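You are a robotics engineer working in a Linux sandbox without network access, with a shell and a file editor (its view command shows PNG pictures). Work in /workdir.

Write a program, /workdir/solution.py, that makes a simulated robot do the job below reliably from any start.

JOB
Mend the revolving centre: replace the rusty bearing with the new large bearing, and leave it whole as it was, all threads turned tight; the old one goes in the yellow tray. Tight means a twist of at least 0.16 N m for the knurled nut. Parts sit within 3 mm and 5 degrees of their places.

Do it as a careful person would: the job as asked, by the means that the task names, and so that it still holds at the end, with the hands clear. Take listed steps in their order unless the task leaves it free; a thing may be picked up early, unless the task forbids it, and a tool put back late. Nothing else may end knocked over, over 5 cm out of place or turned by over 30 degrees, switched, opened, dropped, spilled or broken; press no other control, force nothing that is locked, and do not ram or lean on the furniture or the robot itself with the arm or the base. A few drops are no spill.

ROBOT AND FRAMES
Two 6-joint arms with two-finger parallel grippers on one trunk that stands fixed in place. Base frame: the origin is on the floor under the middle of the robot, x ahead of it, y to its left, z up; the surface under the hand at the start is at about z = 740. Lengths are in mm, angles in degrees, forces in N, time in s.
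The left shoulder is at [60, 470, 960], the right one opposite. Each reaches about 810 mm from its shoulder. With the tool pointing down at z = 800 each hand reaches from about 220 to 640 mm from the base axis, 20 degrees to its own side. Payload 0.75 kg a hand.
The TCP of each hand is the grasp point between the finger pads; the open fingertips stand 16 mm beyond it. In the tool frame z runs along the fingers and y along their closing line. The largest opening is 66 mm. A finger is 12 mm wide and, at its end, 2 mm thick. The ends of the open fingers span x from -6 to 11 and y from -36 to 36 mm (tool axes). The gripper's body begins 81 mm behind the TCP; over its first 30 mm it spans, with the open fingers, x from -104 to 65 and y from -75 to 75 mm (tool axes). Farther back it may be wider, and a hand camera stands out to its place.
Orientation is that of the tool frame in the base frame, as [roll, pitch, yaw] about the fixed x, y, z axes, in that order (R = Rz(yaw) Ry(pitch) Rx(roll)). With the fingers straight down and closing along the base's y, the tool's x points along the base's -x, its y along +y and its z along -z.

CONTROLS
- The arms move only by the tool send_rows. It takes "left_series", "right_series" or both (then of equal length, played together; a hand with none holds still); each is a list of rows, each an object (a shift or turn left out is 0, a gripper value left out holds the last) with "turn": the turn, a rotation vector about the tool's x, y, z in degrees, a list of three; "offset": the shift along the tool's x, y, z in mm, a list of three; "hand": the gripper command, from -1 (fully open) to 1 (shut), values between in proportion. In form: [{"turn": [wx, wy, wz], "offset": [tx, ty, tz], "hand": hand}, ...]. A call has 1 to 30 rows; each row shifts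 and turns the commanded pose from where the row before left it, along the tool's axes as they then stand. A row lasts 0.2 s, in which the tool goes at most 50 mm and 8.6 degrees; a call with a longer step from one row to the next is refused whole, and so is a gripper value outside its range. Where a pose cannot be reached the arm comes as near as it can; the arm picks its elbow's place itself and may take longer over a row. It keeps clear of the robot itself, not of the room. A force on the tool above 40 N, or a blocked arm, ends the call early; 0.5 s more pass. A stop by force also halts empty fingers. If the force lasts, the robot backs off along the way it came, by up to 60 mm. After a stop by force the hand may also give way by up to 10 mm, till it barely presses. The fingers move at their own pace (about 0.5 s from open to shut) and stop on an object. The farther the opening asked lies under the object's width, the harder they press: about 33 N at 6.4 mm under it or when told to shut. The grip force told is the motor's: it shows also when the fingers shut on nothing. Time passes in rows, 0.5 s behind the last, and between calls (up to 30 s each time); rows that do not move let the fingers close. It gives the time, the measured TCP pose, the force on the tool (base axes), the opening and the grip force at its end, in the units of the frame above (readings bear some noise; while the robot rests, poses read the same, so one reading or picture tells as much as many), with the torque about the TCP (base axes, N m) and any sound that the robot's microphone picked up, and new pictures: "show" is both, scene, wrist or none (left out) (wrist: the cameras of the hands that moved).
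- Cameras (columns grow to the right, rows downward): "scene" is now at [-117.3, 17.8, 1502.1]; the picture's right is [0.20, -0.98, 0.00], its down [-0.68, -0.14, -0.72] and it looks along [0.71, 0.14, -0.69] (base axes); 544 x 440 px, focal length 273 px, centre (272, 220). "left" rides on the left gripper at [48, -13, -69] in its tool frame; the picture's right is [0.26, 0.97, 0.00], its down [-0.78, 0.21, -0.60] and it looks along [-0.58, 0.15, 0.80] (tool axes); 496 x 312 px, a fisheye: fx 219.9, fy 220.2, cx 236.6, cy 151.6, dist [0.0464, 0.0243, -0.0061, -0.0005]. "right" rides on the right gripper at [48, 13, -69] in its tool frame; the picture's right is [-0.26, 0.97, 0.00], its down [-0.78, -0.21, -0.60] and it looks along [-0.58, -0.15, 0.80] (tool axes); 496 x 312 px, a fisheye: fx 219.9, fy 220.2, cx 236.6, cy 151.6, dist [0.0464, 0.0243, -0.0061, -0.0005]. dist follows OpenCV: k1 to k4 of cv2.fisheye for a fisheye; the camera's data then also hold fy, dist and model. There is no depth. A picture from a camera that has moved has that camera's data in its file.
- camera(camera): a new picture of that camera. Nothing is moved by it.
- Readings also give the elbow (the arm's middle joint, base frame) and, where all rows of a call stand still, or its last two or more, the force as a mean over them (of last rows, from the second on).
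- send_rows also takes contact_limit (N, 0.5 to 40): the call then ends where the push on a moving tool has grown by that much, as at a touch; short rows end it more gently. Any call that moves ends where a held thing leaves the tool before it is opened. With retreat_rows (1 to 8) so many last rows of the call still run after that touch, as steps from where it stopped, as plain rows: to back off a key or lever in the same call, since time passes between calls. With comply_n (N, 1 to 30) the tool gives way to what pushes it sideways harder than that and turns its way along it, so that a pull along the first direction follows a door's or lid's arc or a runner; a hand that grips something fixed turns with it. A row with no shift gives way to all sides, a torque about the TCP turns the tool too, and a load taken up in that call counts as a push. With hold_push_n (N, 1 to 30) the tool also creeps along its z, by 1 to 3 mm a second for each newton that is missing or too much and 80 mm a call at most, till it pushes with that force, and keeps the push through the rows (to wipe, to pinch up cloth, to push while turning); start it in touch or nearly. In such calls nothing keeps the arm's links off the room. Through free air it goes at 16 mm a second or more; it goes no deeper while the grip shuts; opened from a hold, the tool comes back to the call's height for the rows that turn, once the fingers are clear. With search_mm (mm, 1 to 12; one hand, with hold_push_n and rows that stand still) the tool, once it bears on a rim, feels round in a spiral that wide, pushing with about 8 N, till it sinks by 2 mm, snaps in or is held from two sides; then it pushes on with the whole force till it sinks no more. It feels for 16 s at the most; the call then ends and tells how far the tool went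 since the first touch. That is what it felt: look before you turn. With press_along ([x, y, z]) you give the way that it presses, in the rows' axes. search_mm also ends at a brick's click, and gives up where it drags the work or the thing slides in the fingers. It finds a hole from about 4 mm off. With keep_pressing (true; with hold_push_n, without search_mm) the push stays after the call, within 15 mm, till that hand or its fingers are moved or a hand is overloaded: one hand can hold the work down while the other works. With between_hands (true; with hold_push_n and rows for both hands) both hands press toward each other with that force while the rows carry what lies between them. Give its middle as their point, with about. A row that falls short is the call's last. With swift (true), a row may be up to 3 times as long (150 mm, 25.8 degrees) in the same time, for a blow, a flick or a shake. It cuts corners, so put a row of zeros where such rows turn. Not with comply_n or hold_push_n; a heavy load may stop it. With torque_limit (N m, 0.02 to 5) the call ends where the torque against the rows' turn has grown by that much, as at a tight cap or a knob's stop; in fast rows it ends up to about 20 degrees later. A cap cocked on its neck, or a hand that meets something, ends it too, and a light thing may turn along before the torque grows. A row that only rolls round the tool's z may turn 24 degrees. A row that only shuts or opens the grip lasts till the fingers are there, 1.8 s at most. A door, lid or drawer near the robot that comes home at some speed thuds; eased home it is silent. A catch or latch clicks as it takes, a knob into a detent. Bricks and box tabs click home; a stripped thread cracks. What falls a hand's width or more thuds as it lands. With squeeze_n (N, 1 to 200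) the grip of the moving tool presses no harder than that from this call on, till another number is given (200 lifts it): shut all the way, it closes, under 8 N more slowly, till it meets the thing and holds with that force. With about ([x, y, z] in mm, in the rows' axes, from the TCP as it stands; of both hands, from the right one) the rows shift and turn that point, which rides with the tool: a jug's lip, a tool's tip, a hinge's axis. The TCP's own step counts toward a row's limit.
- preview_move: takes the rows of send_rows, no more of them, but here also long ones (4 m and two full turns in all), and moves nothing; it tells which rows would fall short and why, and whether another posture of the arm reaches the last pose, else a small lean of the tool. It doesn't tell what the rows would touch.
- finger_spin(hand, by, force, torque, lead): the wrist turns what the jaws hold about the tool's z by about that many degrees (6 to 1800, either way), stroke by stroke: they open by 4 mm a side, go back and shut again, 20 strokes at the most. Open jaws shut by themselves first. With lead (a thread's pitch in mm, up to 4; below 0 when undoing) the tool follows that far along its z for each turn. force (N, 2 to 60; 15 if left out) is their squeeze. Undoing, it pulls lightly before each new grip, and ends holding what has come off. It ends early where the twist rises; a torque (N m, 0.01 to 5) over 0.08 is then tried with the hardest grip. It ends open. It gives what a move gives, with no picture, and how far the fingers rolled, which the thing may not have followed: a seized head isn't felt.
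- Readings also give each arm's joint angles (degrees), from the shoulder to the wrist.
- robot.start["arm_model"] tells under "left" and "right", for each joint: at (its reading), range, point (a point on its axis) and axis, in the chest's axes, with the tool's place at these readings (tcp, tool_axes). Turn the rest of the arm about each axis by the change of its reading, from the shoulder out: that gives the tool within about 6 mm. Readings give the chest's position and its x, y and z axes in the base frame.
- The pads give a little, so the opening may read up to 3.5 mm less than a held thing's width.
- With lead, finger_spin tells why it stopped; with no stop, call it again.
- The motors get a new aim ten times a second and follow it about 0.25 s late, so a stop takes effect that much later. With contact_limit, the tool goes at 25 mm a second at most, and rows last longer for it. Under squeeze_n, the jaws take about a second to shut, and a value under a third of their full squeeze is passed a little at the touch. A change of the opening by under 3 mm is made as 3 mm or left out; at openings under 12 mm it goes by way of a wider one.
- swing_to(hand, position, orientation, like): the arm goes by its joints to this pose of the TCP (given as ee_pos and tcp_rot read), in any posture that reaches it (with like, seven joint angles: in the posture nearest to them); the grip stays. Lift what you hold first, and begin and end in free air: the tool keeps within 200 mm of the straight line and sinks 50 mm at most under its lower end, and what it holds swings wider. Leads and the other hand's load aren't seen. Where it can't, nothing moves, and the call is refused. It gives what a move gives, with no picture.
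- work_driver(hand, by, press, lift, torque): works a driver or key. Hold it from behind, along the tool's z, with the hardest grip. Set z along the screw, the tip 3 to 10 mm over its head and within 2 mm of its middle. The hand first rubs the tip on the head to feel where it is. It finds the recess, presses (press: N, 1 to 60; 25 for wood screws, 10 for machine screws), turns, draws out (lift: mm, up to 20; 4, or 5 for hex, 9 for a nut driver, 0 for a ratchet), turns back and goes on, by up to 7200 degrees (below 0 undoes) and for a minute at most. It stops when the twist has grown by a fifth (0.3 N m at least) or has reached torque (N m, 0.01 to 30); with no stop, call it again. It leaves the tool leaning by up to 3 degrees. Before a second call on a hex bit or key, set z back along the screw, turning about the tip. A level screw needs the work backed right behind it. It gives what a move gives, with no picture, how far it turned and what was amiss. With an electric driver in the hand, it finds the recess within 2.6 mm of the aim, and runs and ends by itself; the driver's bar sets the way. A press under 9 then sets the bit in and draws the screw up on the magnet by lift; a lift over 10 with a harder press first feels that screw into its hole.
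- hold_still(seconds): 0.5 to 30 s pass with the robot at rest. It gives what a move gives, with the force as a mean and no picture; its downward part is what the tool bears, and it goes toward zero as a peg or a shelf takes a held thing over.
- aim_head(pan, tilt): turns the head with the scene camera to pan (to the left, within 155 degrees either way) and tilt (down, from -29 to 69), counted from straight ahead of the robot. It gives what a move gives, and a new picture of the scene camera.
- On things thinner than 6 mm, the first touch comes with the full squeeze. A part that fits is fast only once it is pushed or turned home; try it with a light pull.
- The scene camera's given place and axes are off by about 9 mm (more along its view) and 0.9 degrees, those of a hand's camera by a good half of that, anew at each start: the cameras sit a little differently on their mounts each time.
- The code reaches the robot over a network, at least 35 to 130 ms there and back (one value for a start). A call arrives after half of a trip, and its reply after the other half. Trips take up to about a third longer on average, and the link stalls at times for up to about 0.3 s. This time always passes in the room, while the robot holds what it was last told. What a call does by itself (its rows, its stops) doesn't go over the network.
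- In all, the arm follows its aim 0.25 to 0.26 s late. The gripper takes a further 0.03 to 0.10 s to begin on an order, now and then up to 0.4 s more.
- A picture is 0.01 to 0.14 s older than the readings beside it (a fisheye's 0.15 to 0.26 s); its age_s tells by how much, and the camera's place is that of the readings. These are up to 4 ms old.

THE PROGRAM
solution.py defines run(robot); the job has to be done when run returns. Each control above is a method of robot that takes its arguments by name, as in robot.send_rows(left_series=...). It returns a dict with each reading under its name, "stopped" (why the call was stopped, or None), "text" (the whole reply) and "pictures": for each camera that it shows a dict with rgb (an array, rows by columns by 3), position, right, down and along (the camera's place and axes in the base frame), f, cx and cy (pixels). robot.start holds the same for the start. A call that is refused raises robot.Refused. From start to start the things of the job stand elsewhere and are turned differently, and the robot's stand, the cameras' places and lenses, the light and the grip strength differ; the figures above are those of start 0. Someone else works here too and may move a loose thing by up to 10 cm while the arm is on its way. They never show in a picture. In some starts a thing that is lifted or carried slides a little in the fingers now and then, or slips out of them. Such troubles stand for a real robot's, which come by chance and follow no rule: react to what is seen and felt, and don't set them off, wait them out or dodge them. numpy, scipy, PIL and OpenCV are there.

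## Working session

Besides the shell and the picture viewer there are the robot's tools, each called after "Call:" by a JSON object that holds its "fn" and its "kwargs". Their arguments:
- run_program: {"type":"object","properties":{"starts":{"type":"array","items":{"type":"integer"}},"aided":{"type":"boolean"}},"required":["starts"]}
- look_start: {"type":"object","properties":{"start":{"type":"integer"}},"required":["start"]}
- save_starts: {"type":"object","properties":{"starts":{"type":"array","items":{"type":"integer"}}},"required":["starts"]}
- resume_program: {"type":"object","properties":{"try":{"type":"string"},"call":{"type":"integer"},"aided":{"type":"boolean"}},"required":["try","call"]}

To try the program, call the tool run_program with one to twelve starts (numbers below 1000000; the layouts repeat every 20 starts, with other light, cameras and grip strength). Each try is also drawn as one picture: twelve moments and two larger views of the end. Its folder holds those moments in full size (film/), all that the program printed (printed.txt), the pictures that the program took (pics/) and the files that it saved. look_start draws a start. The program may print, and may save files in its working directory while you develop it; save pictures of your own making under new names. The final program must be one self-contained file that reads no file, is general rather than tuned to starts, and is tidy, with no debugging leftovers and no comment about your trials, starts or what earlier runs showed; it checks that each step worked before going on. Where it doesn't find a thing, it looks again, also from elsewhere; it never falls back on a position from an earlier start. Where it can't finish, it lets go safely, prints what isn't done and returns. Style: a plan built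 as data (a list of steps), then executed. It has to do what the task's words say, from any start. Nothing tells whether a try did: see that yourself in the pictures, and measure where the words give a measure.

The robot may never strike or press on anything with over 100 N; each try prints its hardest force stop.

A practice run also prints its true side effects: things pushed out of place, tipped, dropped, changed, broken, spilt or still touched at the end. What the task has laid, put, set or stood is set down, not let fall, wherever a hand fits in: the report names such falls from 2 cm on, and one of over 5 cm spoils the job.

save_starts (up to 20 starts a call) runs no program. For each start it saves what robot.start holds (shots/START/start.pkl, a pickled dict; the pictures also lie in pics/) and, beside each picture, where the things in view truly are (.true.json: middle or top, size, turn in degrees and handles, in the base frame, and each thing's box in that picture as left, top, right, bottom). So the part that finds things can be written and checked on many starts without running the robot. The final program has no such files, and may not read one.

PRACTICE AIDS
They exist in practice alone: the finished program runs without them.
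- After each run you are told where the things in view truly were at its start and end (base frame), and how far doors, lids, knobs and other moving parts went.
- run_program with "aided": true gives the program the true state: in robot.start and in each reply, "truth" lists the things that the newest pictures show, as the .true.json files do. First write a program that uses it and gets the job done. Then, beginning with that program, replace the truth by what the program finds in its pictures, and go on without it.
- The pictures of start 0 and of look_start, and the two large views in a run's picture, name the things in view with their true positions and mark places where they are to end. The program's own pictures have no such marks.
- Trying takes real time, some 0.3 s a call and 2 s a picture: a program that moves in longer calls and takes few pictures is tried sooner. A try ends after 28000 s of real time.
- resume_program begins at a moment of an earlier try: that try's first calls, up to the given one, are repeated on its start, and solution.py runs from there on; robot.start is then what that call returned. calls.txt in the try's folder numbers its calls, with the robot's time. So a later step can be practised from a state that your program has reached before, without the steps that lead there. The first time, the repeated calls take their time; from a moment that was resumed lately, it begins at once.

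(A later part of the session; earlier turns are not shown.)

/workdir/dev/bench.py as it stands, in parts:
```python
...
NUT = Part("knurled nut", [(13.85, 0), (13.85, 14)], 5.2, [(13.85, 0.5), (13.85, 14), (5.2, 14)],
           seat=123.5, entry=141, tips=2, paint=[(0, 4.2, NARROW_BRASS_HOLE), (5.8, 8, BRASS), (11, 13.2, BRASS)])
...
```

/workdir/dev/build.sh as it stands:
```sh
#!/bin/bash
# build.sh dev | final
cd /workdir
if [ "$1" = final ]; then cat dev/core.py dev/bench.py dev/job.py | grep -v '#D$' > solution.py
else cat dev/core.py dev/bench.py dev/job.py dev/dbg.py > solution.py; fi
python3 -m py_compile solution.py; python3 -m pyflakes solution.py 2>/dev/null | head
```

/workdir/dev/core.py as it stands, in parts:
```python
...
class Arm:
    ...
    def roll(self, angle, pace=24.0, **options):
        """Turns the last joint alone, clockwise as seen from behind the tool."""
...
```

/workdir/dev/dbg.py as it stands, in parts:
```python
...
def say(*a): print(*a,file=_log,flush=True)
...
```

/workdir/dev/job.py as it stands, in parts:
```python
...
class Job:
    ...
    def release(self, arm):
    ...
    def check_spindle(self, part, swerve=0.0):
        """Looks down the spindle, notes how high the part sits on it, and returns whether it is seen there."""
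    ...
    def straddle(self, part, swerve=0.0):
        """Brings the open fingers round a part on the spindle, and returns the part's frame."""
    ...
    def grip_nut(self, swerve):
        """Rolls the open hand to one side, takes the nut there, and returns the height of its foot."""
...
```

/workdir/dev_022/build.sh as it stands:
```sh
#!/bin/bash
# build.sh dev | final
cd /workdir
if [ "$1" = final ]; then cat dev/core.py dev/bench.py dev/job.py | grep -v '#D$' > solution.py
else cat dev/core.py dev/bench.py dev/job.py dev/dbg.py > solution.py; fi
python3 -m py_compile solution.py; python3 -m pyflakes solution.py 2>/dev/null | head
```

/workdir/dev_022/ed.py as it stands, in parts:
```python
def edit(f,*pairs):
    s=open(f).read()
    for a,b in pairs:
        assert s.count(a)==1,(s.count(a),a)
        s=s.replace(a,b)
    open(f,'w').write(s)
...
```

```bash
cd /workdir && cat dev/dbg.py dev/sum.sh dev/ed.py; cat dev/resume.txt
```

```text
# ---- DEBUG
import pickle,os,copy,traceback,time
np.set_printoptions(precision=1,suppress=True,linewidth=170)
FITS=[];_last=[];_R=[None]
ALL={p.name:p for p in (RUSTY,LARGE,SMALL,SPACER,CONE,COLLAR,NUT)}
class Logged:
    def __init__(s,robot):
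        s._r=robot;s.start=robot.start;s.Refused=robot.Refused;s.log=[];s.shots=[];s.n=0;s.truth={};s.marks={};s.resume=None;s.clock=0;s.C=None
        if robot.start['clock']>0.5:
            name,step=open('/workdir/dev/resume.txt').read().split()
            d=pickle.load(open('/workdir/runs/%s/log.pkl'%name,'rb'));s.start=d['start'];s.resume=(int(step),d['marks'][int(step)]);s.n=s.resume[1]['n'];s.marks={k:v for k,v in d['marks'].items() if k<int(step)}
        for t in s.start.get('truth') or []:
            if t['name'] in ('knurled nut','cone head'): s.C=t['centre']
        if s.resume: s.C=s.resume[1]['C']
    def __getattr__(s,name):
        def g(**k):
            hit=name=='send_rows' and fault(k)
            r=getattr(s._r,name)(**k);s.n+=1
            if hit: r['stopped']='injected slip'
            s.clock=r.get('clock',s.clock)
            if r.get('pictures'):
                s.truth={t['name']:t for t in r.get('truth') or []}
                if s.C is None and 'knurled nut' in s.truth: s.C=s.truth['knurled nut']['centre']
            if 'sound' in r.get('text','').lower() or 'heard' in r.get('text','').lower(): say('    SOUND',[l for l in r['text'].split('\n') if 'sound' in l.lower() or 'heard' in l.lower()])
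            s.log.append((s.n,name,k,{a:b for a,b in r.items() if a!='text'}));return r
        return g
    def save(s): pickle.dump(dict(log=s.log,shots=s.shots,start=s.start,marks=s.marks,C=s.C),open('log.pkl','wb'))
_job=[None];_rng=[None]
RATE=float(open('/workdir/dev/faults.txt').read()) if os.path.exists('/workdir/dev/faults.txt') else 0
def fault(k):
    job=_job[0];arm=job and job.busy
    if not RATE or not arm or not arm.held: return False
    if _rng[0] is None: _rng[0]=np.random.default_rng(int(abs(1000*sum(job.robot.start['left_ee_pos']+job.robot.start['left_joint angles'])+job.robot.start['pictures']['left']['rgb'].sum())))
    rows=k.get(arm.side+'_series') or []
    if len(rows)<3 or 'torque_limit' in k or not any(any(r.get('offset',[0])) for r in rows): return False
    low=job.on_spindle(arm) and job.foot(arm)[2]<arm.held.entry-6
    for i in range(len(rows)):
        if _rng[0].random()<(0.1 if low else 1)/RATE:
            rows=[dict(r) for r in rows[:i+3]];rows[i]['hand']=float(np.clip(1-(arm.opening+7)/33.3,-1,1))
            k[arm.side+'_series']=rows+[{},{},{'hand':1.0},{},{}][:30-len(rows)] if len(rows)<=25 else rows[:i+1][-25:]+[{},{},{'hand':1.0},{},{}]
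            if len(rows)>25: k[arm.side+'_series']=rows[:24]+[{'hand':rows[i]['hand']},{},{},{'hand':1.0},{},{}]
            say('    INJECT',arm.held.name,i,len(rows));return True
    return False
def truth(part,bench):
    R=_R[0];t=R.truth.get(part.name)
    return None if t is None or R.C is None else '%s t%d'%(np.array(t['centre'])-[R.C[0],R.C[1],740+part.height/2],t['tilt'])
def overlay(pic,fits,text=''):
    im=cv2.resize(pic.rgb,None,fx=2,fy=2,interpolation=cv2.INTER_CUBIC)
    for fit,found in fits:
        e=fit.visible(found.frame)
        if len(e)==0: continue
        uv,_=fit.pixels(found.frame,e);t,n,w=fit.match(found.frame,e,2);ok=(np.abs(((t-uv)*n).sum(1))<1)&(w>0)
        for p,o in zip(uv,ok): cv2.circle(im,(int((p[0]*2+.5)*16),int((p[1]*2+.5)*16)),14,(0,255,0) if o else (255,0,0),-1,cv2.LINE_AA,4)
        text+=' %.2f/%d'%(found.share,found.weight)
    cv2.putText(im,text,(250,18),0,.55,(255,255,255),3);cv2.putText(im,text,(250,18),0,.55,(0,0,0),1)
    return im
def flush():
    if _last:
        n,p=_last.pop();cv2.imwrite('v%03d.jpg'%n,overlay(p,FITS,str(n))[:,:,::-1])
        _R[0].shots[-1]['shares']=[(type(f.bodies[0][0]).__name__,g.share,g.weight,g.step) for f,g in FITS]
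    FITS.clear()
def shot(arm,picture):
    flush();R=_R[0]
    R.shots.append(dict(n=R.n,side=arm.side,cam=arm.camera(),tool=arm.where,opening=arm.opening,held=arm.held and arm.held.name,hold=copy.copy(arm.hold),truth=R.truth))
    _last.append((len(R.shots),picture));say('   v%d call %d t%.0f'%(len(R.shots),R.n,R.clock))
_log=open('log.txt','w')
def say(*a): print(*a,file=_log,flush=True)
def _pack(v):
    if isinstance(v,Part): return ('PART',v.name)
    if isinstance(v,dict): return {_pack(k):_pack(x) for k,x in v.items()}
    if isinstance(v,(list,set)): return type(v)(_pack(x) for x in v)
    return copy.deepcopy(v)
def _unpack(v):
    if isinstance(v,tuple) and len(v)==2 and isinstance(v[0],str) and v[0]=='PART': return ALL[v[1]]
    if isinstance(v,dict): return {_unpack(k):_unpack(x) for k,x in v.items()}
    if isinstance(v,(list,set)): return type(v)(_unpack(x) for x in v)
    return v
def checkpoint(job,number,title):
    R=_R[0];_job[0]=job
    if R.resume:
        step,m=R.resume
        if number<step: return True
        if number==step:
            job.bench=Bench.__new__(Bench);job.bench.__dict__.update(_unpack(m['bench']))
            by={a.side:a for a in job.arms}
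            for d in m['arms']: by[d['side']].__dict__.update(_unpack(d))
            job.arms=[by[d['side']] for d in m['arms']];job.worker=job.arms[0];job.busy=by[m['busy']]
    if number:
        R.marks[number]=dict(n=R.n,C=R.C,bench=_pack(job.bench.__dict__),busy=job.busy.side,arms=[_pack({k:v for k,v in a.__dict__.items() if k not in ('robot','reply')}) for a in job.arms])
    say('STEP',number,title,'call',R.n,'t%.0f'%R.clock,'cpu%.0f'%time.process_time(),job.busy.sag if job.busy else '')
    return False
def knock(job,part,tilt):
    global least_tilt
    arm=job.worker;keep=least_tilt
    frame=job.search(arm,part)
    for lean,t in ((50,90),(140,180))[:tilt//90]:
        fr=[frame@level_frame(AXIS,0,np.degrees(np.arctan2(frame[2,1],frame[2,0]))+s) for s in range(0,360,10)];fr.sort(key=lambda e:abs(e[2,1]))
        hand=inverse(grip_on(part,lean));least_tilt=lambda l:t if l==lean else keep(l)
        try:
            each=next(e for m in (10,5,2) for e in fr if arm.reaches(e@hand,2) and job.fits(arm,part,e@hand,m))
            job.pick((arm,lean),part,each);r=job.release;got=[]
            job.release=lambda a:(got.append(a.where@a.hold),r(a))
            def hf(carrier,p,place,skip=(),least=6):
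                if carrier[1]!=50 or tilt!=180: return Job.heading_for(job,carrier,p,place,skip,least)
                return next((h for h in arm.outward(place)+SWERVES if all(arm.reaches(g,5) and job.fits(arm,p,g,12) for g in [level_frame(place,0,h)@p.resting(90)@inverse(grip_on(p,l)) for l in (50,140)])),None)
            job.heading_for=hf;job.park();del job.release,job.heading_for
        except StopIteration: say('KNOCK impossible',part.name,t);return
        finally: least_tilt=keep
        frame=shifted(got[0],(part.resting(t)[2,3]-got[0][2,3])*UP);say('KNOCKED',part.name,t)
def stand(job,part):
    job.find(job.worker,part);say('STOOD',part.name,truth(part,job.bench))
_run=run
if os.path.exists('/workdir/dev/plan.txt'): PLAN=eval(open('/workdir/dev/plan.txt').read())
def run(robot):
    _R[0]=R=Logged(robot)
    try: _run(R)
    except Exception:
        say(traceback.format_exc());print(traceback.format_exc()[-400:])
    finally: flush();R.save()
#!/bin/bash
# sum.sh RUN : one line per start + troubles
for d in /workdir/runs/$1_*; do echo "${d##*_} $(grep '^END' $d/log.txt) inj$(grep -c INJECT $d/log.txt) $(grep -h 'TROUBLE\|Traceback' $d/log.txt | cut -c9-70 | head -${2:-6} | tr '\n' '|')"; done
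def edit(f,*pairs):
    s=open(f).read()
    for a,b in pairs:
        assert s.count(a)==1,(s.count(a),a)
        s=s.replace(a,b)
    open(f,'w').write(s)
def between(f,a,b,new):
    s=open(f).read();assert s.count(a)==1,(s.count(a),a)
    i=s.index(a);j=s.index(b,i+1);open(f,'w').write(s[:i]+new+s[j:])
010_start1 150
```

```bash
cd /workdir && ls dev/plan.txt dev/faults.txt 2>&1; cat dev/mock.py | head -95; bash dev/build.sh dev; (time python3 dev/mock.py 20 21 22 23 24 25 26 27 28 29 > /tmp/m1.txt 2>&1 &  python3 dev/mock.py 30 31 32 33 34 35 36 37 38 39 > /tmp/m2.txt 2>&1; wait); cut -c1-200 /tmp/m1.txt /tmp/m2.txt | head -60
```

```text
ls: cannot access 'dev/plan.txt': No such file or directory
ls: cannot access 'dev/faults.txt': No such file or directory
import sys,os,pickle,glob,time
os.makedirs('/tmp/mock',exist_ok=True);os.chdir('/tmp/mock')
exec(open('/workdir/solution.py').read())
class Mock:
    class Refused(Exception): pass
    def __init__(s,k,move=None):
        if k<30: s.start,a,s.scene=pickle.load(open(sorted(glob.glob('/workdir/runs/*_start%d/scene.pkl'%k))[-1],'rb'))
        else:
            d=pickle.load(open(sorted(glob.glob('/workdir/runs/01[5-7]_start%d/log.pkl'%k))[-1],'rb'));s.start=d['start'];s.scene=[r for n,name,kk,r in d['log'] if name=='camera'][0]
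        s.start=dict(s.start,clock=0)
        s.A={side:Arm(s,side,pose()) for side in ('left','right')};s.op={'left':66,'right':66};s.width=0;s.t=0;s.emin=99
        s.cmd={side:a.nominal(a.joints) for side,a in s.A.items()}
    def reply(s):
        r=dict(stopped=None,clock=s.t,text='')
        for side,a in s.A.items():
            F=a.nominal(a.joints);r[side+'_joint angles']=np.insert(a.joints,2,0);r[side+'_ee_pos']=F[:3,3];r[side+'_tcp_rot']=Rotation.from_matrix(F[:3,:3]).as_euler('xyz',degrees=True)
            r[side+'_opening']=s.op[side];r[side+'_ft_force']=[0,0,0];r[side+'_moment']=[0,0,0]
        return r
    def send_rows(s,left_series=None,right_series=None,swift=False,**k):
        side='left' if left_series else 'right';a=s.A[side];rows=left_series or right_series;assert len(rows)<=30
        q=a.joints+a.sag
        for row in rows:
            o,t=row.get('offset',[0,0,0]),row.get('turn',[0,0,0]);m=3 if swift else 1
            assert np.linalg.norm(o)<=50*m and (np.linalg.norm(t)<=8.6*m or (np.linalg.norm(t)<=24.001 and not any(o) and not any(t[:2])))
            q0=q;s.cmd[side]=s.cmd[side]@nudge(np.r_[o,t]);q=a.solve_nominal(s.cmd[side],q);s.t+=.2
            assert q is not None and (q>a.limits[:,0]).all() and (q<a.limits[:,1]+1).all(),(q,q0,row)
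            s.emin=min(s.emin,q[2]);s.j5=min(getattr(s,'j5',999),q[4])
            if 'hand' in row: s.op[side]=max(33.3*(1-row['hand']),s.width if row['hand']==1 else 0)
        a.joints=q-a.sag;s.t+=.6;return s.reply()
    def swing_to(s,hand,position,orientation,like):
        a=s.A[hand];s.cmd[hand]=pose(position,Rotation.from_euler('xyz',orientation,degrees=True).as_matrix());a.joints=np.array(like)[JOINTS]-a.sag;return s.reply()
    def aim_head(s,**k): return s.reply()
    def camera(s,camera): return dict(pictures=s.scene['pictures'] if camera=='scene' else s.start['pictures'])
g0=Job.grasp
def grasp(s,arm,part,frame,*a,**k): M.width=2*part.radius-1.4;return g0(s,arm,part,frame,*a,**k)
Job.grasp=grasp;Job.see_stand=lambda *a,**k:True;Job.see_held=lambda *a,**k:True;Arm.learn=lambda *a:None;shot=lambda *a:None
Job.see_on_spindle=lambda s,arm,pic,part:part.seat
Job.scan=lambda s,arm,*a,**k:{p:np.r_[x,0] for p,x in s.bench.places.items()};Job.see_anyhow=lambda s,arm,pic,part,place,foot:FALL.pop(part,pose(foot));Job.see_again=lambda s,arm,part,frame:frame;FALL={};Job.tighten=lambda s:True
Job.nut_lifts=lambda s:True;THREAD_START=126;tn=Job.turn_nut;Job.turn_nut=lambda s,*a,**k:tn(s,*a,**k) or True
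def ft(s,arm): s.travel(arm,s.view(arm,s.bench.tray[:3,3],330,0,10))
def lit(s,arm,heading): part=arm.held;s.set_down(arm,s.bench.tray[:2,3],TRAY_FLOOR,heading);ft(s,arm);del s.bench.places[part]
Job.strays=lambda s,arm,place,level,g:s.travel(arm,s.view(arm,np.r_[place,level],120+2.5*arm.held.radius,ahead=6)) or [];Job.find_tray=ft;Job.lay_in_tray=lit
sd=Job.set_down
def set_down(s,arm,place,level,heading): ev.append('%s>%s%s'%(arm.held.name[:3],arm.side[0],place.round(0).astype(int)));return sd(s,arm,place,level,heading)
Job.set_down=set_down;pk=Job.pick
def pick(s,carrier,part,foot):
    pk(s,carrier,part,foot)
    if carrier!=s.upright: ev.append('PICK %s %s lean%d j45 %s'%(part.name[:3],carrier[0].side[0],carrier[1],carrier[0].joints[3:5].round()))
Job.pick=pick;b0=Bench.__init__
def binit(s,p):
    b0(s,p);T={x['name']:x for x in M.start['truth']+M.scene['truth']};s.places[LARGE]=np.array(T['large bearing']['centre'][:2])-T['knurled nut']['centre'][:2]
Bench.__init__=binit

r0=Job.release
def rel(s,arm):
    f=arm.where@arm.hold;p=arm.held
    if tilt_of(f)>30: FALL[p]=shifted(f,(p.resting(tilt_of(f))[2,3]-f[2,3])*UP)
    r0(s,arm)
Job.release=rel
if sys.argv[1:2]==['fall']:
  rng=np.random.default_rng(1)
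  for k in map(int,sys.argv[2:]):
    ev=[];M=Mock(k);job=Job(M);job.survey();job.remove(NUT);job.remove(COLLAR)
    for i in range(8):
        ev=[];t=time.time();part=(COLLAR,NUT)[i%4==3];tilt=(180,90,90,90)[i%4]
        while True:
            place=rng.uniform(-1,1,2)*[110,140]+[-70,60]
            if job.bench.heights(place,14,[part])==0 and job.bench.room[np.linalg.norm(job.bench.grid-place,axis=-1)<60].max()>30: break
        job.bench.places[part]=place;FALL[part]=level_frame(place,0,rng.uniform(0,360))@part.resting(tilt)
        try: job.find(job.worker,part)
        except Trouble as e: ev.append('FAIL '+str(e));FALL.clear();job.busy.held=None
        print(k,part.name[:3],tilt,place.round(),'cpu%.0f'%(time.time()-t),*ev,flush=True)
  sys.exit()
if sys.argv[1:2]==['moved']:
  rng=np.random.default_rng(2)
  for k in map(int,sys.argv[2:]):
    ev=[];M=Mock(k);job=Job(M);job.survey()
    for p in (NUT,COLLAR,CONE,SMALL,SPACER): job.remove(p)
    job.discard(RUSTY);home=dict(job.bench.places);bad=0
    for i in range(24):
        ev=[];t=time.time();part=list(home)[i%6];job.bench.places=dict(home)
        while True:
            place=home[part]+turn([0,0,rng.uniform(0,360)])[:2,0]*rng.uniform(50,100)
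            if job.bench.heights(place,part.radius+12,[part])==0: break
        job.bench.places[part]=place
        try: job.fetch(part);job.line_up()
        except Trouble as e: print(k,part.name[:3],(place+job.bench.frame[:2,3]).round(),place.round(),'cpu%.0f'%(time.time()-t),*ev,'FAIL',e,flush=True);bad+=1
        job.busy.held=None;job.busy.open_to(50)
    print(k,'bad',bad,flush=True)
  sys.exit()
for k in map(int,sys.argv[1:]):
    M=Mock(k);ev=[];t=time.time();run(M);print(k,'t%.0f cpu%.0f elbow%.0f j5 %.0f'%(M.t,time.time()-t,M.emin,M.j5),*ev,flush=True)
20 t856 cpu8 elbow24 j5 32 knu>l[-104   72] fla>l[-56 120] con>l[-136   -8] sma>l[-152  120] bra>l[-184   56] rus>l[-200 -120] PICK rus r lean0 j45 [-0. 70.] rus>r[ -78 -252] PICK lar l lean27 j45 [-0
21 t690 cpu6 elbow25 j5 27 knu>l[-110   64] fla>l[-62 112] con>l[-142  144] sma>l[-142    0] bra>l[  2 128] rus>l[ -92 -120] PICK lar l lean9 j45 [ 2. 67.] lar>l[-190   64]
22 t734 cpu6 elbow25 j5 31 knu>l[-106   68] fla>l[-58 116] con>l[-154  132] sma>l[-90 180] bra>l[  6 132] rus>l[-138  -63] PICK lar l lean30 j45 [-22.  50.] lar>l[-10 196]
23 t692 cpu6 elbow25 j5 26 knu>l[-98  78] fla>l[-50 126] con>l[-130   -2] sma>l[-130  142] bra>l[-178   62] rus>l[-151 -155] PICK lar l lean3 j45 [-0. 74.] lar>l[ 30 126]
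24 t642 cpu9 elbow25 j5 27 knu>l[-108   88] fla>l[-44 120] con>l[-140  -24] sma>l[ 20 136] bra>l[-60 184] rus>l[ -53 -187]
25 t824 cpu7 elbow24 j5 30 knu>l[-108   82] fla>l[-60 130] con>l[-140    2] sma>l[-140  146] bra>l[  4 130] rus>l[-220  -46] PICK rus r lean0 j45 [-0. 68.] rus>r[-148 -194] PICK lar l lean24 j45 [-12.
26 t805 cpu7 elbow24 j5 33 knu>l[-94  88] fla>l[-46 136] con>l[-174   72] sma>l[-126  152] bra>l[ 18 136] rus>l[-158  -72] PICK rus r lean0 j45 [-0. 69.] rus>r[  15 -182]
27 t776 cpu7 elbow24 j5 29 knu>l[-98 104] fla>l[-162   72] con>l[-18 136] sma>l[-130  168] bra>l[-162    8] rus>l[-146  -88] PICK rus r lean0 j45 [-0. 70.] rus>r[-107 -270]
28 t708 cpu8 elbow24 j5 26 knu>l[-108   74] fla>l[-60 122] con>l[-140   -6] sma>l[  4 138] bra>l[-60 186] rus>l[-156 -134] PICK rus r lean0 j45 [-0. 70.] rus>r[ -20 -332]
29 t833 cpu12 elbow24 j5 31 knu>r[ -98 -104] fla>r[ -34 -136] con>r[  46 -136] sma>r[ -82 -184] bra>r[-162 -120] rus>r[  -2 -200] PICK rus r lean3 j45 [-0. 45.] rus>r[ -88 -315]
30 t720 cpu7 elbow24 j5 28 knu>l[-106   82] fla>l[-58 130] con>l[-138    2] sma>l[  6 146] bra>l[-58 194] rus>l[-154  -94] PICK rus r lean0 j45 [-0. 70.] rus>r[  16 -275]
31 t848 cpu7 elbow24 j5 34 knu>l[-98  94] fla>l[-34 126] con>l[-98 174] sma>l[-18 190] bra>l[-162   78] rus>l[-130   -2] PICK rus r lean0 j45 [-0. 69.] rus>r[ 128 -253] PICK lar r lean0 j45 [-0. 72.] 
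32 t720 cpu6 elbow25 j5 29 knu>l[-108   64] fla>l[-60 112] con>l[-124  -16] sma>l[-156  112] bra>l[-188   48] rus>l[-102 -133] PICK lar l lean15 j45 [-0. 60.] lar>l[-92 176]
33 t711 cpu7 elbow24 j5 28 knu>l[-108   78] fla>l[-60 126] con>l[-140   -2] sma>l[  4 142] bra>l[-44 190] rus>l[-140 -162] PICK rus r lean0 j45 [-0. 58.] rus>r[   6 -320]
34 t790 cpu7 elbow24 j5 31 knu>l[-102   86] fla>l[-54 134] con>l[-182   70] sma>l[-134  150] bra>l[ 10 134] rus>l[-150  -74] PICK rus r lean0 j45 [-0. 69.] rus>r[ -65 -268]
35 t644 cpu8 elbow25 j5 27 knu>l[-120   40] fla>l[-72 120] con>l[  8 136] sma>l[-24 216] bra>l[ 88 104] rus>l[ -44 -194]
36 t784 cpu7 elbow24 j5 28 knu>l[-90 118] fla>l[-170   70] con>l[-170  -10] sma>l[-154  150] bra>l[-26 134] rus>l[-106  -90] PICK rus r lean27 j45 [-0. 38.] rus>r[  94 -244]
37 t785 cpu7 elbow24 j5 30 knu>l[-114  116] fla>l[-50 148] con>l[ 30 132] sma>l[-98 196] bra>l[-162   68] rus>l[-130  -12] PICK rus r lean0 j45 [-0. 69.] rus>r[ -48 -180]
38 t705 cpu8 elbow24 j5 27 knu>l[-104   70] fla>l[-56 118] con>l[-136  -10] sma>l[  8 134] bra>l[-56 182] rus>l[-152 -122] PICK rus r lean0 j45 [-0. 70.] rus>r[  -2 -258]
39 t731 cpu10 elbow24 j5 26 knu>l[-98  86] fla>l[-130   22] con>l[-34 134] sma>l[-114  -58] bra>l[-194   54] rus>l[-178 -106] PICK rus r lean0 j45 [-0. 70.] rus>r[  62 -255]
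real	1m17.816s
user	1m16.746s
sys	0m0.334s
```

```bash
cd /workdir && for d in runs/030_*; do echo "${d##*_} $(awk '/STEP 12/{f=1} f' $d/log.txt | grep 'turn' | tail -9 | sed -E 's/ *turn ([0-9]+) .* M ([-0-9.]+) j6 ([-0-9.]+).*/\1:\2@\3/' | tr '\n' ' ')"; done; python3 - <<'E'
import ast,re,collections
src=''.join(l for f in ('core','bench','job') for l in open('/workdir/dev/%s.py'%f) if not l.rstrip().endswith('#D'))
t=ast.parse(src)
names=collections.Counter(re.findall(r'[A-Za-z_][A-Za-z_0-9]*',src))
defs=set()
for n in ast.walk(t):
    if isinstance(n,(ast.FunctionDef,ast.ClassDef)): defs.add(n.name)
    if isinstance(n,ast.Name) and isinstance(n.ctx,ast.Store): defs.add(n.id)
    if isinstance(n,ast.Attribute) and isinstance(n.ctx,ast.Store): defs.add(n.attr)
    if isinstance(n,ast.arg): defs.add(n.arg)
print('once:',[d for d in defs if names[d]<2])
loads=set()
for n in ast.walk(t):
    if isinstance(n,ast.Attribute) and isinstance(n.ctx,ast.Load): loads.add(n.attr)
    if isinstance(n,ast.Name) and isinstance(n.ctx,ast.Load): loads.add(n.id)
print('never loaded:',[d for d in defs if d not in loads])
for f in ast.walk(t):
    if isinstance(f,ast.FunctionDef):
        l={n.id for n in ast.walk(f) if isinstance(n,ast.Name) and isinstance(n.ctx,ast.Load)}
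        s={n.id for n in ast.walk(f) if isinstance(n,ast.Name) and isinstance(n.ctx,ast.Store)}|{a.arg for a in f.args.args}
        u=s-l-{'_','self'}
        if u: print(f.name,u)
print([(i+1,len(l)) for i,l in enumerate(src.split('\n')) if len(l)>120], len(src.split('\n')))
E
```

```text
start128 240:0.07@-122.1 240:0.06@-121.6 240:0.1@-121.5 240:0.1@-121.6 240:0.1@-122.2 240:0.25@-121.8 240:-0.33@111.7 5:0.32@108.5 5:0.36@104.2 
start129 240:0.07@120.8 240:0.04@120.4 240:0.06@120.7 240:0.05@120.2 240:0.09@120.6 240:0.04@120.6 240:0.23@120.3 240:-0.32@-110.4 5:0.34@-107.2 
start131 
start132 240:0.07@-121.0 240:0.06@-121.3 240:0.09@-121.1 240:0.06@-121.0 240:0.07@-121.1 240:0.08@-120.7 240:0.09@-120.7 240:-0.27@-116.5 5:0.37@-119.4 
start133 240:0.04@-118.4 240:0.1@-118.3 240:0.04@-118.5 240:0.07@-118.5 240:0.09@-118.6 240:-0.27@-108.7 5:0.27@-111.9 5:0.33@-116.6 5:0.34@-121.8 
start134 240:0.06@-119.4 240:0.05@-119.3 240:0.08@-119.3 240:0.06@-119.4 240:0.06@-119.9 240:0.03@-119.4 240:0.06@-119.5 240:-0.26@-109.9 5:0.34@-113.3 
start135 240:0.08@-115.9 240:0.05@-116.0 240:0.09@-116.4 240:0.04@-115.7 240:0.04@-116.1 240:0.1@-115.6 240:-0.28@-112.2 5:0.29@-115.5 5:0.35@-120.2 
start136 240:0.03@-118.8 240:0.07@-118.8 240:0.07@-119.3 240:0.08@-118.7 240:0.12@-119.0 240:0.06@-119.1 240:0.22@-118.9 240:-0.34@113.1 5:0.36@110.1 
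start137 240:0.05@-116.8 240:0.06@-116.7 240:0.05@-116.6 240:0.07@-116.8 240:0.07@-116.8 240:0.05@-117.0 240:0.07@-117.1 240:-0.2@105.5 5:0.35@102.4 
start138 240:0.07@-120.7 240:0.08@-120.6 240:0.13@-120.8 240:0.08@-120.7 240:0.07@-120.3 240:0.08@-120.8 240:0.25@-120.6 240:-0.3@113.1 5:0.35@110.0 
start139 240:0.04@-120.2 240:0.11@-120.3 240:0.09@-120.0 240:0.05@-120.3 240:0.07@-120.2 240:0.09@-120.3 240:-0.32@-114.4 5:0.32@-117.9 5:0.42@-122.7 
start149 240:0.07@119.9 240:0.03@120.1 240:0.05@120.0 240:0.04@119.9 240:0.07@120.5 240:0.07@121.1 240:-0.28@110.1 5:0.3@113.7 5:0.36@118.7 
once: ['rays', 'TIP']
never loaded: ['__init__', 'rays', '_', 'TIP', 'run']
hides {'grow', 'eye'}
edges {'eye'}
[] 1906
```

```bash
cd /workdir && cat >> dev/dbg.py <<'E'
E
python3 - <<'E'
import sys;sys.path.insert(0,'/workdir/dev')
from ed import *
edit('/workdir/dev/dbg.py',('_run=run\n','''def twist_test(job):
    arm=job.worker
    def steps(tag,n,d,top=9):
        out=[]
        for _ in range(n):
            arm.roll(d,abs(d));out.append('%.1f:%.2f'%(arm.joints[5]*arm.roll_sign,arm.moment[2]))
            if abs(arm.moment[2])>top: break
        say(tag,arm.opening,' '.join(out))
    job.straddle(NUT,60)
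    steps('free+',5,3);steps('free-',5,-3)
    job.grip_nut(60)
    steps('held+',30,2,0.62)
    steps('held-',8,-0.5)
    steps('held+',8,0.5,0.7)
    steps('held-',50,-2)
    steps('held+',40,3,0.4)
    job.release(arm);job.check_spindle(NUT)
_run=run
'''))
E
echo '[PLAN[0],("twist",twist_test)]' > dev/plan.txt && bash dev/build.sh dev
```

```text
(no output)
```

Call:
{"fn": "run_program", "kwargs": {"starts": [20,21,22,23], "aided": true}}

```text
start 20: the program ran to its end; ended at 162 s after 178 calls; force stops 0; side effects: none; picture: runs/032_start20/film.png
truly, at the start (base frame, mm): large bearing middle [541.0, 14.0, 745.0], turned 93.0 degrees; cone head middle [530.0, 140.0, 829.0], turned -90.0 degrees; knurled nut middle [530.0, 140.0, 871.0], turned -90.0 degrees; scrap tray top [451.0, -113.0, 744.0], turned -55.0 degrees; yellow tray middle [451.0, -113.0, 752.0], turned -55.0 degrees
truly, at the end (base frame, mm): large bearing middle [541.0, 14.0, 745.0], turned 93.0 degrees; cone head middle [530.0, 140.0, 829.0], turned -90.0 degrees; flanged collar middle [530.0, 140.0, 852.0], turned -90.0 degrees; knurled nut middle [530.0, 140.0, 871.0], turned -90.0 degrees; scrap tray top [451.0, -113.0, 744.0], turned -55.0 degrees

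start 21: the program ran to its end; ended at 168 s after 177 calls; force stops 0; side effects: none; picture: runs/032_start21/film.png
truly, at the start (base frame, mm): large bearing middle [531.0, 57.0, 745.0], turned 49.0 degrees; cone head middle [480.0, 140.0, 829.0], turned -90.0 degrees; knurled nut middle [480.0, 140.0, 871.0], turned -90.0 degrees; scrap tray top [386.0, 19.0, 744.0], turned -157.0 degrees; yellow tray middle [386.0, 19.0, 752.0], turned -157.0 degrees; leaflet middle [731.0, 257.0, 873.0], turned -96.0 degrees
truly, at the end (base frame, mm): large bearing middle [531.0, 57.0, 745.0], turned 49.0 degrees; cone head middle [480.0, 140.0, 829.0], turned -90.0 degrees; flanged collar middle [480.0, 140.0, 852.0], turned -90.0 degrees; knurled nut middle [480.0, 140.0, 871.0], turned -90.0 degrees; scrap tray top [386.0, 19.0, 744.0], turned -157.0 degrees

start 22: the program ran to its end; ended at 161 s after 173 calls; force stops 0; side effects: none; picture: runs/032_start22/film.png
truly, at the start (base frame, mm): large bearing middle [568.0, 30.0, 745.0], turned -21.0 degrees; cone head middle [480.0, 90.0, 829.0], turned -90.0 degrees; knurled nut middle [480.0, 90.0, 871.0], turned -90.0 degrees; scrap tray top [342.0, 26.0, 744.0], turned -27.0 degrees; yellow tray middle [342.0, 26.0, 752.0], turned -27.0 degrees
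truly, at the end (base frame, mm): large bearing middle [568.0, 30.0, 745.0], turned -21.0 degrees; cone head middle [480.0, 90.0, 829.0], turned -90.0 degrees; flanged collar middle [480.0, 90.0, 852.0], turned -90.0 degrees; knurled nut middle [480.0, 90.0, 871.0], turned -90.0 degrees; scrap tray top [342.0, 26.0, 744.0], turned -27.0 degrees

start 23: the program ran to its end; ended at 166 s after 174 calls; force stops 0; side effects: none; picture: runs/032_start23/film.png
truly, at the start (base frame, mm): large bearing middle [481.0, 33.0, 745.0], turned -147.0 degrees; cone head middle [480.0, 140.0, 829.0], turned -90.0 degrees; flanged collar middle [480.0, 140.0, 852.0], turned -90.0 degrees; knurled nut middle [480.0, 140.0, 871.0], turned -90.0 degrees; scrap tray top [328.0, -17.0, 744.0], turned 9.0 degrees; yellow tray middle [328.0, -17.0, 752.0], turned 9.0 degrees
truly, at the end (base frame, mm): large bearing middle [481.0, 33.0, 745.0], turned -147.0 degrees; cone head middle [480.0, 140.0, 829.0], turned -90.0 degrees; flanged collar middle [480.0, 140.0, 852.0], turned -90.0 degrees; knurled nut middle [480.0, 140.0, 871.0], turned -90.0 degrees; scrap tray top [328.0, -17.0, 744.0], turned 9.0 degrees
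```

```bash
cd /workdir && rm dev/plan.txt; for d in runs/032_*; do echo $d; grep -E '^(free|held|TROUBLE|Trace)|SOUND' $d/log.txt | cut -c1-720; done
```

```text
runs/032_start20
free+ 41.0 -59.6:0.00 -56.5:-0.01 -53.5:0.05 -50.4:0.05 -47.5:0.03
free- 41.0 -49.7:-0.06 -52.5:-0.02 -55.7:-0.05 -58.8:-0.02 -61.8:-0.07
held+ 26.9 -60.8:0.27 -58.9:0.22 -56.9:0.21 -54.8:0.19 -53.0:0.26 -51.2:0.42 -49.6:0.46 -47.2:0.56 -45.4:0.47 -43.3:0.48 -41.2:0.43 -39.4:0.45 -37.1:0.39 -35.0:0.33 -33.3:0.30 -31.2:0.27 -29.1:0.21 -26.9:0.19 -24.9:0.16 -22.8:0.30 -21.1:0.40 -19.3:0.46 -17.7:0.50 -15.4:0.53 -13.0:0.42 -11.4:0.46 -9.0:0.39 -7.2:0.35 -5.3:0.34 -3.1:0.33
held- 26.9 -3.0:0.14 -3.0:0.03 -3.1:-0.16 -3.2:-0.23 -3.7:-0.37 -4.1:-0.35 -4.7:-0.33 -5.1:-0.37
held+ 26.8 -5.1:-0.35 -5.1:-0.19 -5.1:-0.01 -5.0:0.21 -4.5:0.27 -4.0:0.26 -3.3:0.21 -2.7:0.25
held- 26.8 -3.0:-0.34 -5.3:-0.39 -7.2:-0.36 -9.1:-0.36 -11.1:-0.32 -13.2:-0.27 -15.5:-0.26 -17.3:-0.25 -19.5:-0.17 -21.5:-0.14 -23.4:-0.15 -25.6:-0.17 -27.6:-0.09 -29.5:-0.08 -31.6:-0.09 -33.4:-0.09 -35.7:-0.06 -37.6:-0.07 -39.7:-0.08 -41.8:-0.09 -43.8:-0.06 -45.9:-0.06 -47.4:-0.07 -49.6:-0.09 -51.6:-0.06 -53.7:-0.10 -55.6:-0.07 -57.4:-0.07 -59.7:-0.09 -61.8:-0.09 -63.7:-0.09 -65.6:-0.09 -67.7:-0.10 -69.5:-0.08 -71.9:-0.05 -73.6:-0.03 -75.5:-0.09 -77.4:-0.13 -79.5:-0.10 -81.6:-0.09 -83.9:-0.08 -85.4:-0.10 -87.6:-0.07 -89.7:-0.09 -91.7:-0.09 -93.8:-0.09 -95.6:-0.11 -97.7:-0.09 -99.8:-0.10 -101.7:-0.05
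held+ 26.4 -99.6:0.05 -96.6:0.06 -93.5:0.07 -90.7:0.04 -87.6:0.04 -84.6:0.10 -81.5:0.06 -78.7:0.05 -75.6:0.07 -72.8:0.08 -69.7:0.06 -66.9:0.08 -63.5:0.06 -60.4:0.06 -57.5:0.05 -54.7:0.07 -51.7:0.03 -48.8:0.09 -45.6:0.06 -42.7:0.05 -39.6:0.07 -36.5:0.09 -33.6:0.07 -30.5:0.09 -27.8:0.06 -24.7:0.12 -22.0:0.15 -18.8:0.20 -15.9:0.25 -12.9:0.14 -9.8:0.23 -7.1:0.27 -3.9:0.25 -1.3:0.29 1.6:0.32 4.8:0.35 7.9:0.38 10.6:0.48
runs/032_start21
free+ 41.0 -60.9:0.02 -58.1:0.02 -54.9:0.04 -52.0:0.03 -48.9:0.07
free- 41.0 -51.2:-0.05 -54.3:-0.02 -56.9:-0.02 -60.2:-0.02 -63.1:-0.06
held+ 27.0 -62.3:0.21 -60.3:0.13 -58.3:0.31 -56.5:0.37 -54.8:0.44 -52.9:0.49 -50.8:0.50 -48.7:0.50 -46.6:0.43 -44.6:0.41 -42.5:0.38 -40.5:0.34 -38.3:0.33 -36.7:0.28 -34.3:0.25 -32.4:0.21 -30.3:0.15 -28.1:0.26 -26.5:0.35 -24.7:0.45 -22.9:0.56 -21.1:0.56 -18.8:0.51 -16.7:0.44 -14.6:0.41 -12.4:0.34 -10.5:0.35 -8.5:0.30 -6.4:0.28 -4.5:0.24
held- 27.0 -4.4:0.21 -4.4:0.12 -4.5:-0.08 -4.6:-0.35 -5.1:-0.32 -5.8:-0.37 -6.4:-0.37 -6.8:-0.33
held+ 26.6 -6.8:-0.20 -6.8:-0.04 -6.7:0.17 -6.1:0.25 -5.6:0.24 -5.0:0.19 -4.7:0.18 -4.1:0.17
held- 26.6 -4.6:-0.33 -6.7:-0.38 -8.7:-0.34 -10.7:-0.28 -13.0:-0.29 -14.6:-0.29 -17.0:-0.26 -18.5:-0.24 -21.3:-0.18 -23.0:-0.15 -24.7:-0.16 -27.0:-0.12 -28.9:-0.08 -31.2:-0.08 -32.9:-0.10 -35.0:-0.06 -37.1:-0.08 -38.8:-0.10 -40.9:-0.09 -43.1:-0.10 -45.2:-0.08 -46.8:-0.07 -49.1:-0.08 -50.9:-0.06 -53.0:-0.10 -55.3:-0.09 -57.0:-0.05 -59.1:-0.09 -61.1:-0.06 -63.0:-0.07 -65.0:-0.08 -66.8:-0.07 -69.1:-0.06 -71.0:-0.05 -73.1:-0.07 -75.0:-0.08 -77.1:-0.11 -79.0:-0.08 -81.1:-0.07 -83.1:-0.07 -85.2:-0.10 -86.9:-0.09 -89.0:-0.10 -91.1:-0.06 -92.8:-0.12 -94.9:-0.09 -96.9:-0.13 -98.8:-0.09 -101.1:-0.14 -102.8:-0.12
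held+ 26.2 -100.8:0.05 -97.9:0.08 -95.0:0.04 -92.2:0.08 -89.0:0.02 -85.8:0.04 -83.0:0.10 -80.0:0.11 -77.1:0.06 -74.2:0.07 -71.0:0.04 -67.9:0.07 -65.1:0.06 -62.1:0.05 -58.9:0.06 -56.0:0.05 -53.0:0.04 -50.4:0.09 -46.9:0.08 -44.2:0.07 -40.8:0.06 -38.0:0.06 -35.4:0.10 -31.9:0.06 -29.0:0.08 -26.0:0.11 -23.1:0.13 -20.4:0.17 -17.6:0.22 -14.2:0.23 -11.7:0.26 -8.6:0.29 -5.5:0.31 -2.7:0.37 0.1:0.34 3.0:0.33 6.0:0.52
runs/032_start22
free+ 41.0 -53.3:0.04 -50.4:0.07 -47.4:0.04 -44.6:0.06 -41.3:0.04
free- 41.0 -43.6:-0.04 -46.8:-0.05 -49.8:-0.03 -52.7:-0.04 -55.8:-0.04
held+ 25.6 -54.9:0.21 -53.2:0.30 -51.4:0.45 -49.7:0.53 -47.5:0.59 -45.3:0.56 -43.6:0.52 -41.4:0.50 -39.4:0.51 -37.5:0.34 -34.9:0.34 -33.0:0.32 -31.2:0.34 -29.2:0.40 -27.1:0.42 -25.2:0.48 -23.4:0.53 -21.0:0.27 -18.8:0.23 -17.0:0.31 -15.5:0.50 -13.3:0.43 -10.9:0.19 -9.3:0.38 -7.0:0.29 -5.4:0.41 -3.4:0.42 -1.1:0.34 1.0:0.43 2.7:0.53
held- 25.6 2.8:0.35 2.8:0.23 2.8:0.06 2.6:-0.11 1.9:-0.21 1.5:-0.27 1.1:-0.27 0.8:-0.27
held+ 25.6 0.7:-0.23 0.7:0.00 0.8:0.07 0.8:0.32 1.2:0.46 1.6:0.43 2.3:0.51 2.5:0.53
held- 25.6 2.4:-0.13 0.9:-0.21 -1.3:-0.33 -3.3:-0.31 -5.3:-0.37 -7.1:-0.33 -9.1:-0.32 -11.3:-0.29 -13.3:-0.25 -15.2:-0.27 -17.4:-0.25 -19.6:-0.21 -21.5:-0.21 -23.6:-0.14 -25.7:-0.11 -27.9:-0.10 -29.6:-0.08 -31.6:-0.06 -33.7:-0.09 -35.6:-0.02 -37.6:-0.03 -39.7:-0.04 -41.5:0.00 -43.7:-0.05 -45.7:-0.04 -47.5:-0.04 -49.7:-0.05 -51.7:0.01 -54.0:-0.03 -55.8:-0.04 -58.0:-0.06 -59.7:-0.02 -61.9:0.02 -63.7:-0.04 -65.7:-0.04 -67.8:-0.06 -69.9:-0.02 -71.8:-0.05 -73.7:-0.03 -75.8:-0.01 -77.9:-0.01 -79.9:-0.04 -81.7:-0.05 -84.0:-0.04 -85.8:-0.02 -87.7:-0.06 -89.9:-0.07 -91.6:-0.03 -93.7:-0.04 -95.8:-0.08
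held+ 25.6 -93.4:0.11 -90.7:0.11 -87.7:0.13 -84.7:0.11 -81.8:0.10 -78.7:0.15 -75.8:0.14 -72.9:0.10 -69.7:0.11 -66.6:0.15 -63.5:0.13 -60.9:0.11 -57.7:0.13 -54.6:0.13 -51.7:0.14 -48.6:0.09 -45.8:0.12 -42.6:0.12 -39.6:0.12 -36.7:0.10 -33.5:0.09 -30.7:0.09 -27.9:0.17 -24.8:0.16 -22.0:0.23 -18.7:0.20 -16.0:0.25 -13.3:0.29 -10.1:0.30 -7.3:0.34 -4.3:0.33 -1.0:0.37 1.6:0.45
runs/032_start23
free+ 40.9 -60.1:0.05 -57.3:0.04 -54.4:0.03 -51.3:0.08 -48.3:0.02
free- 40.9 -50.1:0.00 -53.2:-0.04 -56.2:-0.10 -59.4:-0.05 -62.6:-0.05
held+ 25.8 -61.6:0.22 -59.5:0.16 -57.7:0.25 -55.8:0.39 -54.2:0.48 -52.3:0.54 -50.1:0.57 -47.9:0.52 -46.0:0.52 -44.1:0.53 -42.1:0.51 -39.7:0.29 -37.9:0.35 -35.9:0.30 -33.8:0.39 -32.0:0.44 -30.1:0.52 -28.0:0.55 -25.6:0.28 -23.6:0.26 -21.6:0.32 -19.8:0.39 -18.0:0.46 -16.4:0.45 -14.3:0.51 -12.3:0.46 -9.7:0.38 -7.8:0.33 -5.9:0.36 -3.9:0.35
held- 25.8 -3.9:0.28 -3.9:0.14 -3.9:-0.01 -4.1:-0.20 -4.6:-0.29 -5.1:-0.31 -5.2:-0.32 -5.9:-0.41
held+ 25.6 -6.1:-0.09 -6.0:0.03 -6.0:0.13 -5.9:0.33 -5.2:0.38 -4.8:0.32 -4.6:0.41 -3.9:0.39
held- 25.6 -4.1:-0.22 -5.9:-0.34 -7.8:-0.36 -9.9:-0.32 -11.5:-0.35 -13.6:-0.28 -15.7:-0.30 -17.9:-0.27 -20.2:-0.25 -22.0:-0.20 -24.3:-0.22 -26.1:-0.17 -28.1:-0.17 -30.2:-0.12 -32.3:-0.09 -34.2:-0.07 -36.3:-0.04 -38.3:-0.04 -40.3:-0.06 -42.4:-0.05 -44.4:-0.05 -46.3:-0.06 -48.3:-0.04 -50.4:-0.06 -52.3:-0.06 -54.6:-0.04 -56.4:-0.03 -58.2:-0.03 -60.2:-0.05 -62.6:-0.04 -64.1:-0.04 -66.6:-0.03 -68.3:-0.08 -70.5:-0.10 -72.5:-0.09 -74.2:-0.07 -76.3:-0.09 -78.3:-0.05 -80.6:-0.06 -82.5:-0.06 -84.3:-0.03 -86.4:-0.06 -88.3:-0.05 -90.4:-0.04 -92.4:-0.03 -94.3:-0.04 -96.4:-0.05 -98.7:-0.04 -100.3:0.00 -102.5:-0.04
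held+ 25.6 -100.5:0.10 -97.5:0.09 -94.1:0.11 -91.3:0.09 -88.5:0.10 -85.2:0.12 -82.4:0.13 -79.6:0.16 -76.2:0.07 -73.5:0.13 -70.5:0.12 -67.5:0.12 -64.7:0.14 -61.6:0.12 -58.4:0.16 -55.4:0.09 -52.3:0.11 -49.5:0.12 -46.2:0.14 -43.3:0.12 -40.4:0.14 -37.7:0.12 -34.3:0.13 -31.8:0.16 -28.7:0.19 -25.5:0.21 -22.6:0.22 -19.7:0.28 -16.8:0.25 -13.6:0.31 -10.8:0.35 -7.6:0.33 -4.9:0.37 -2.1:0.44
```

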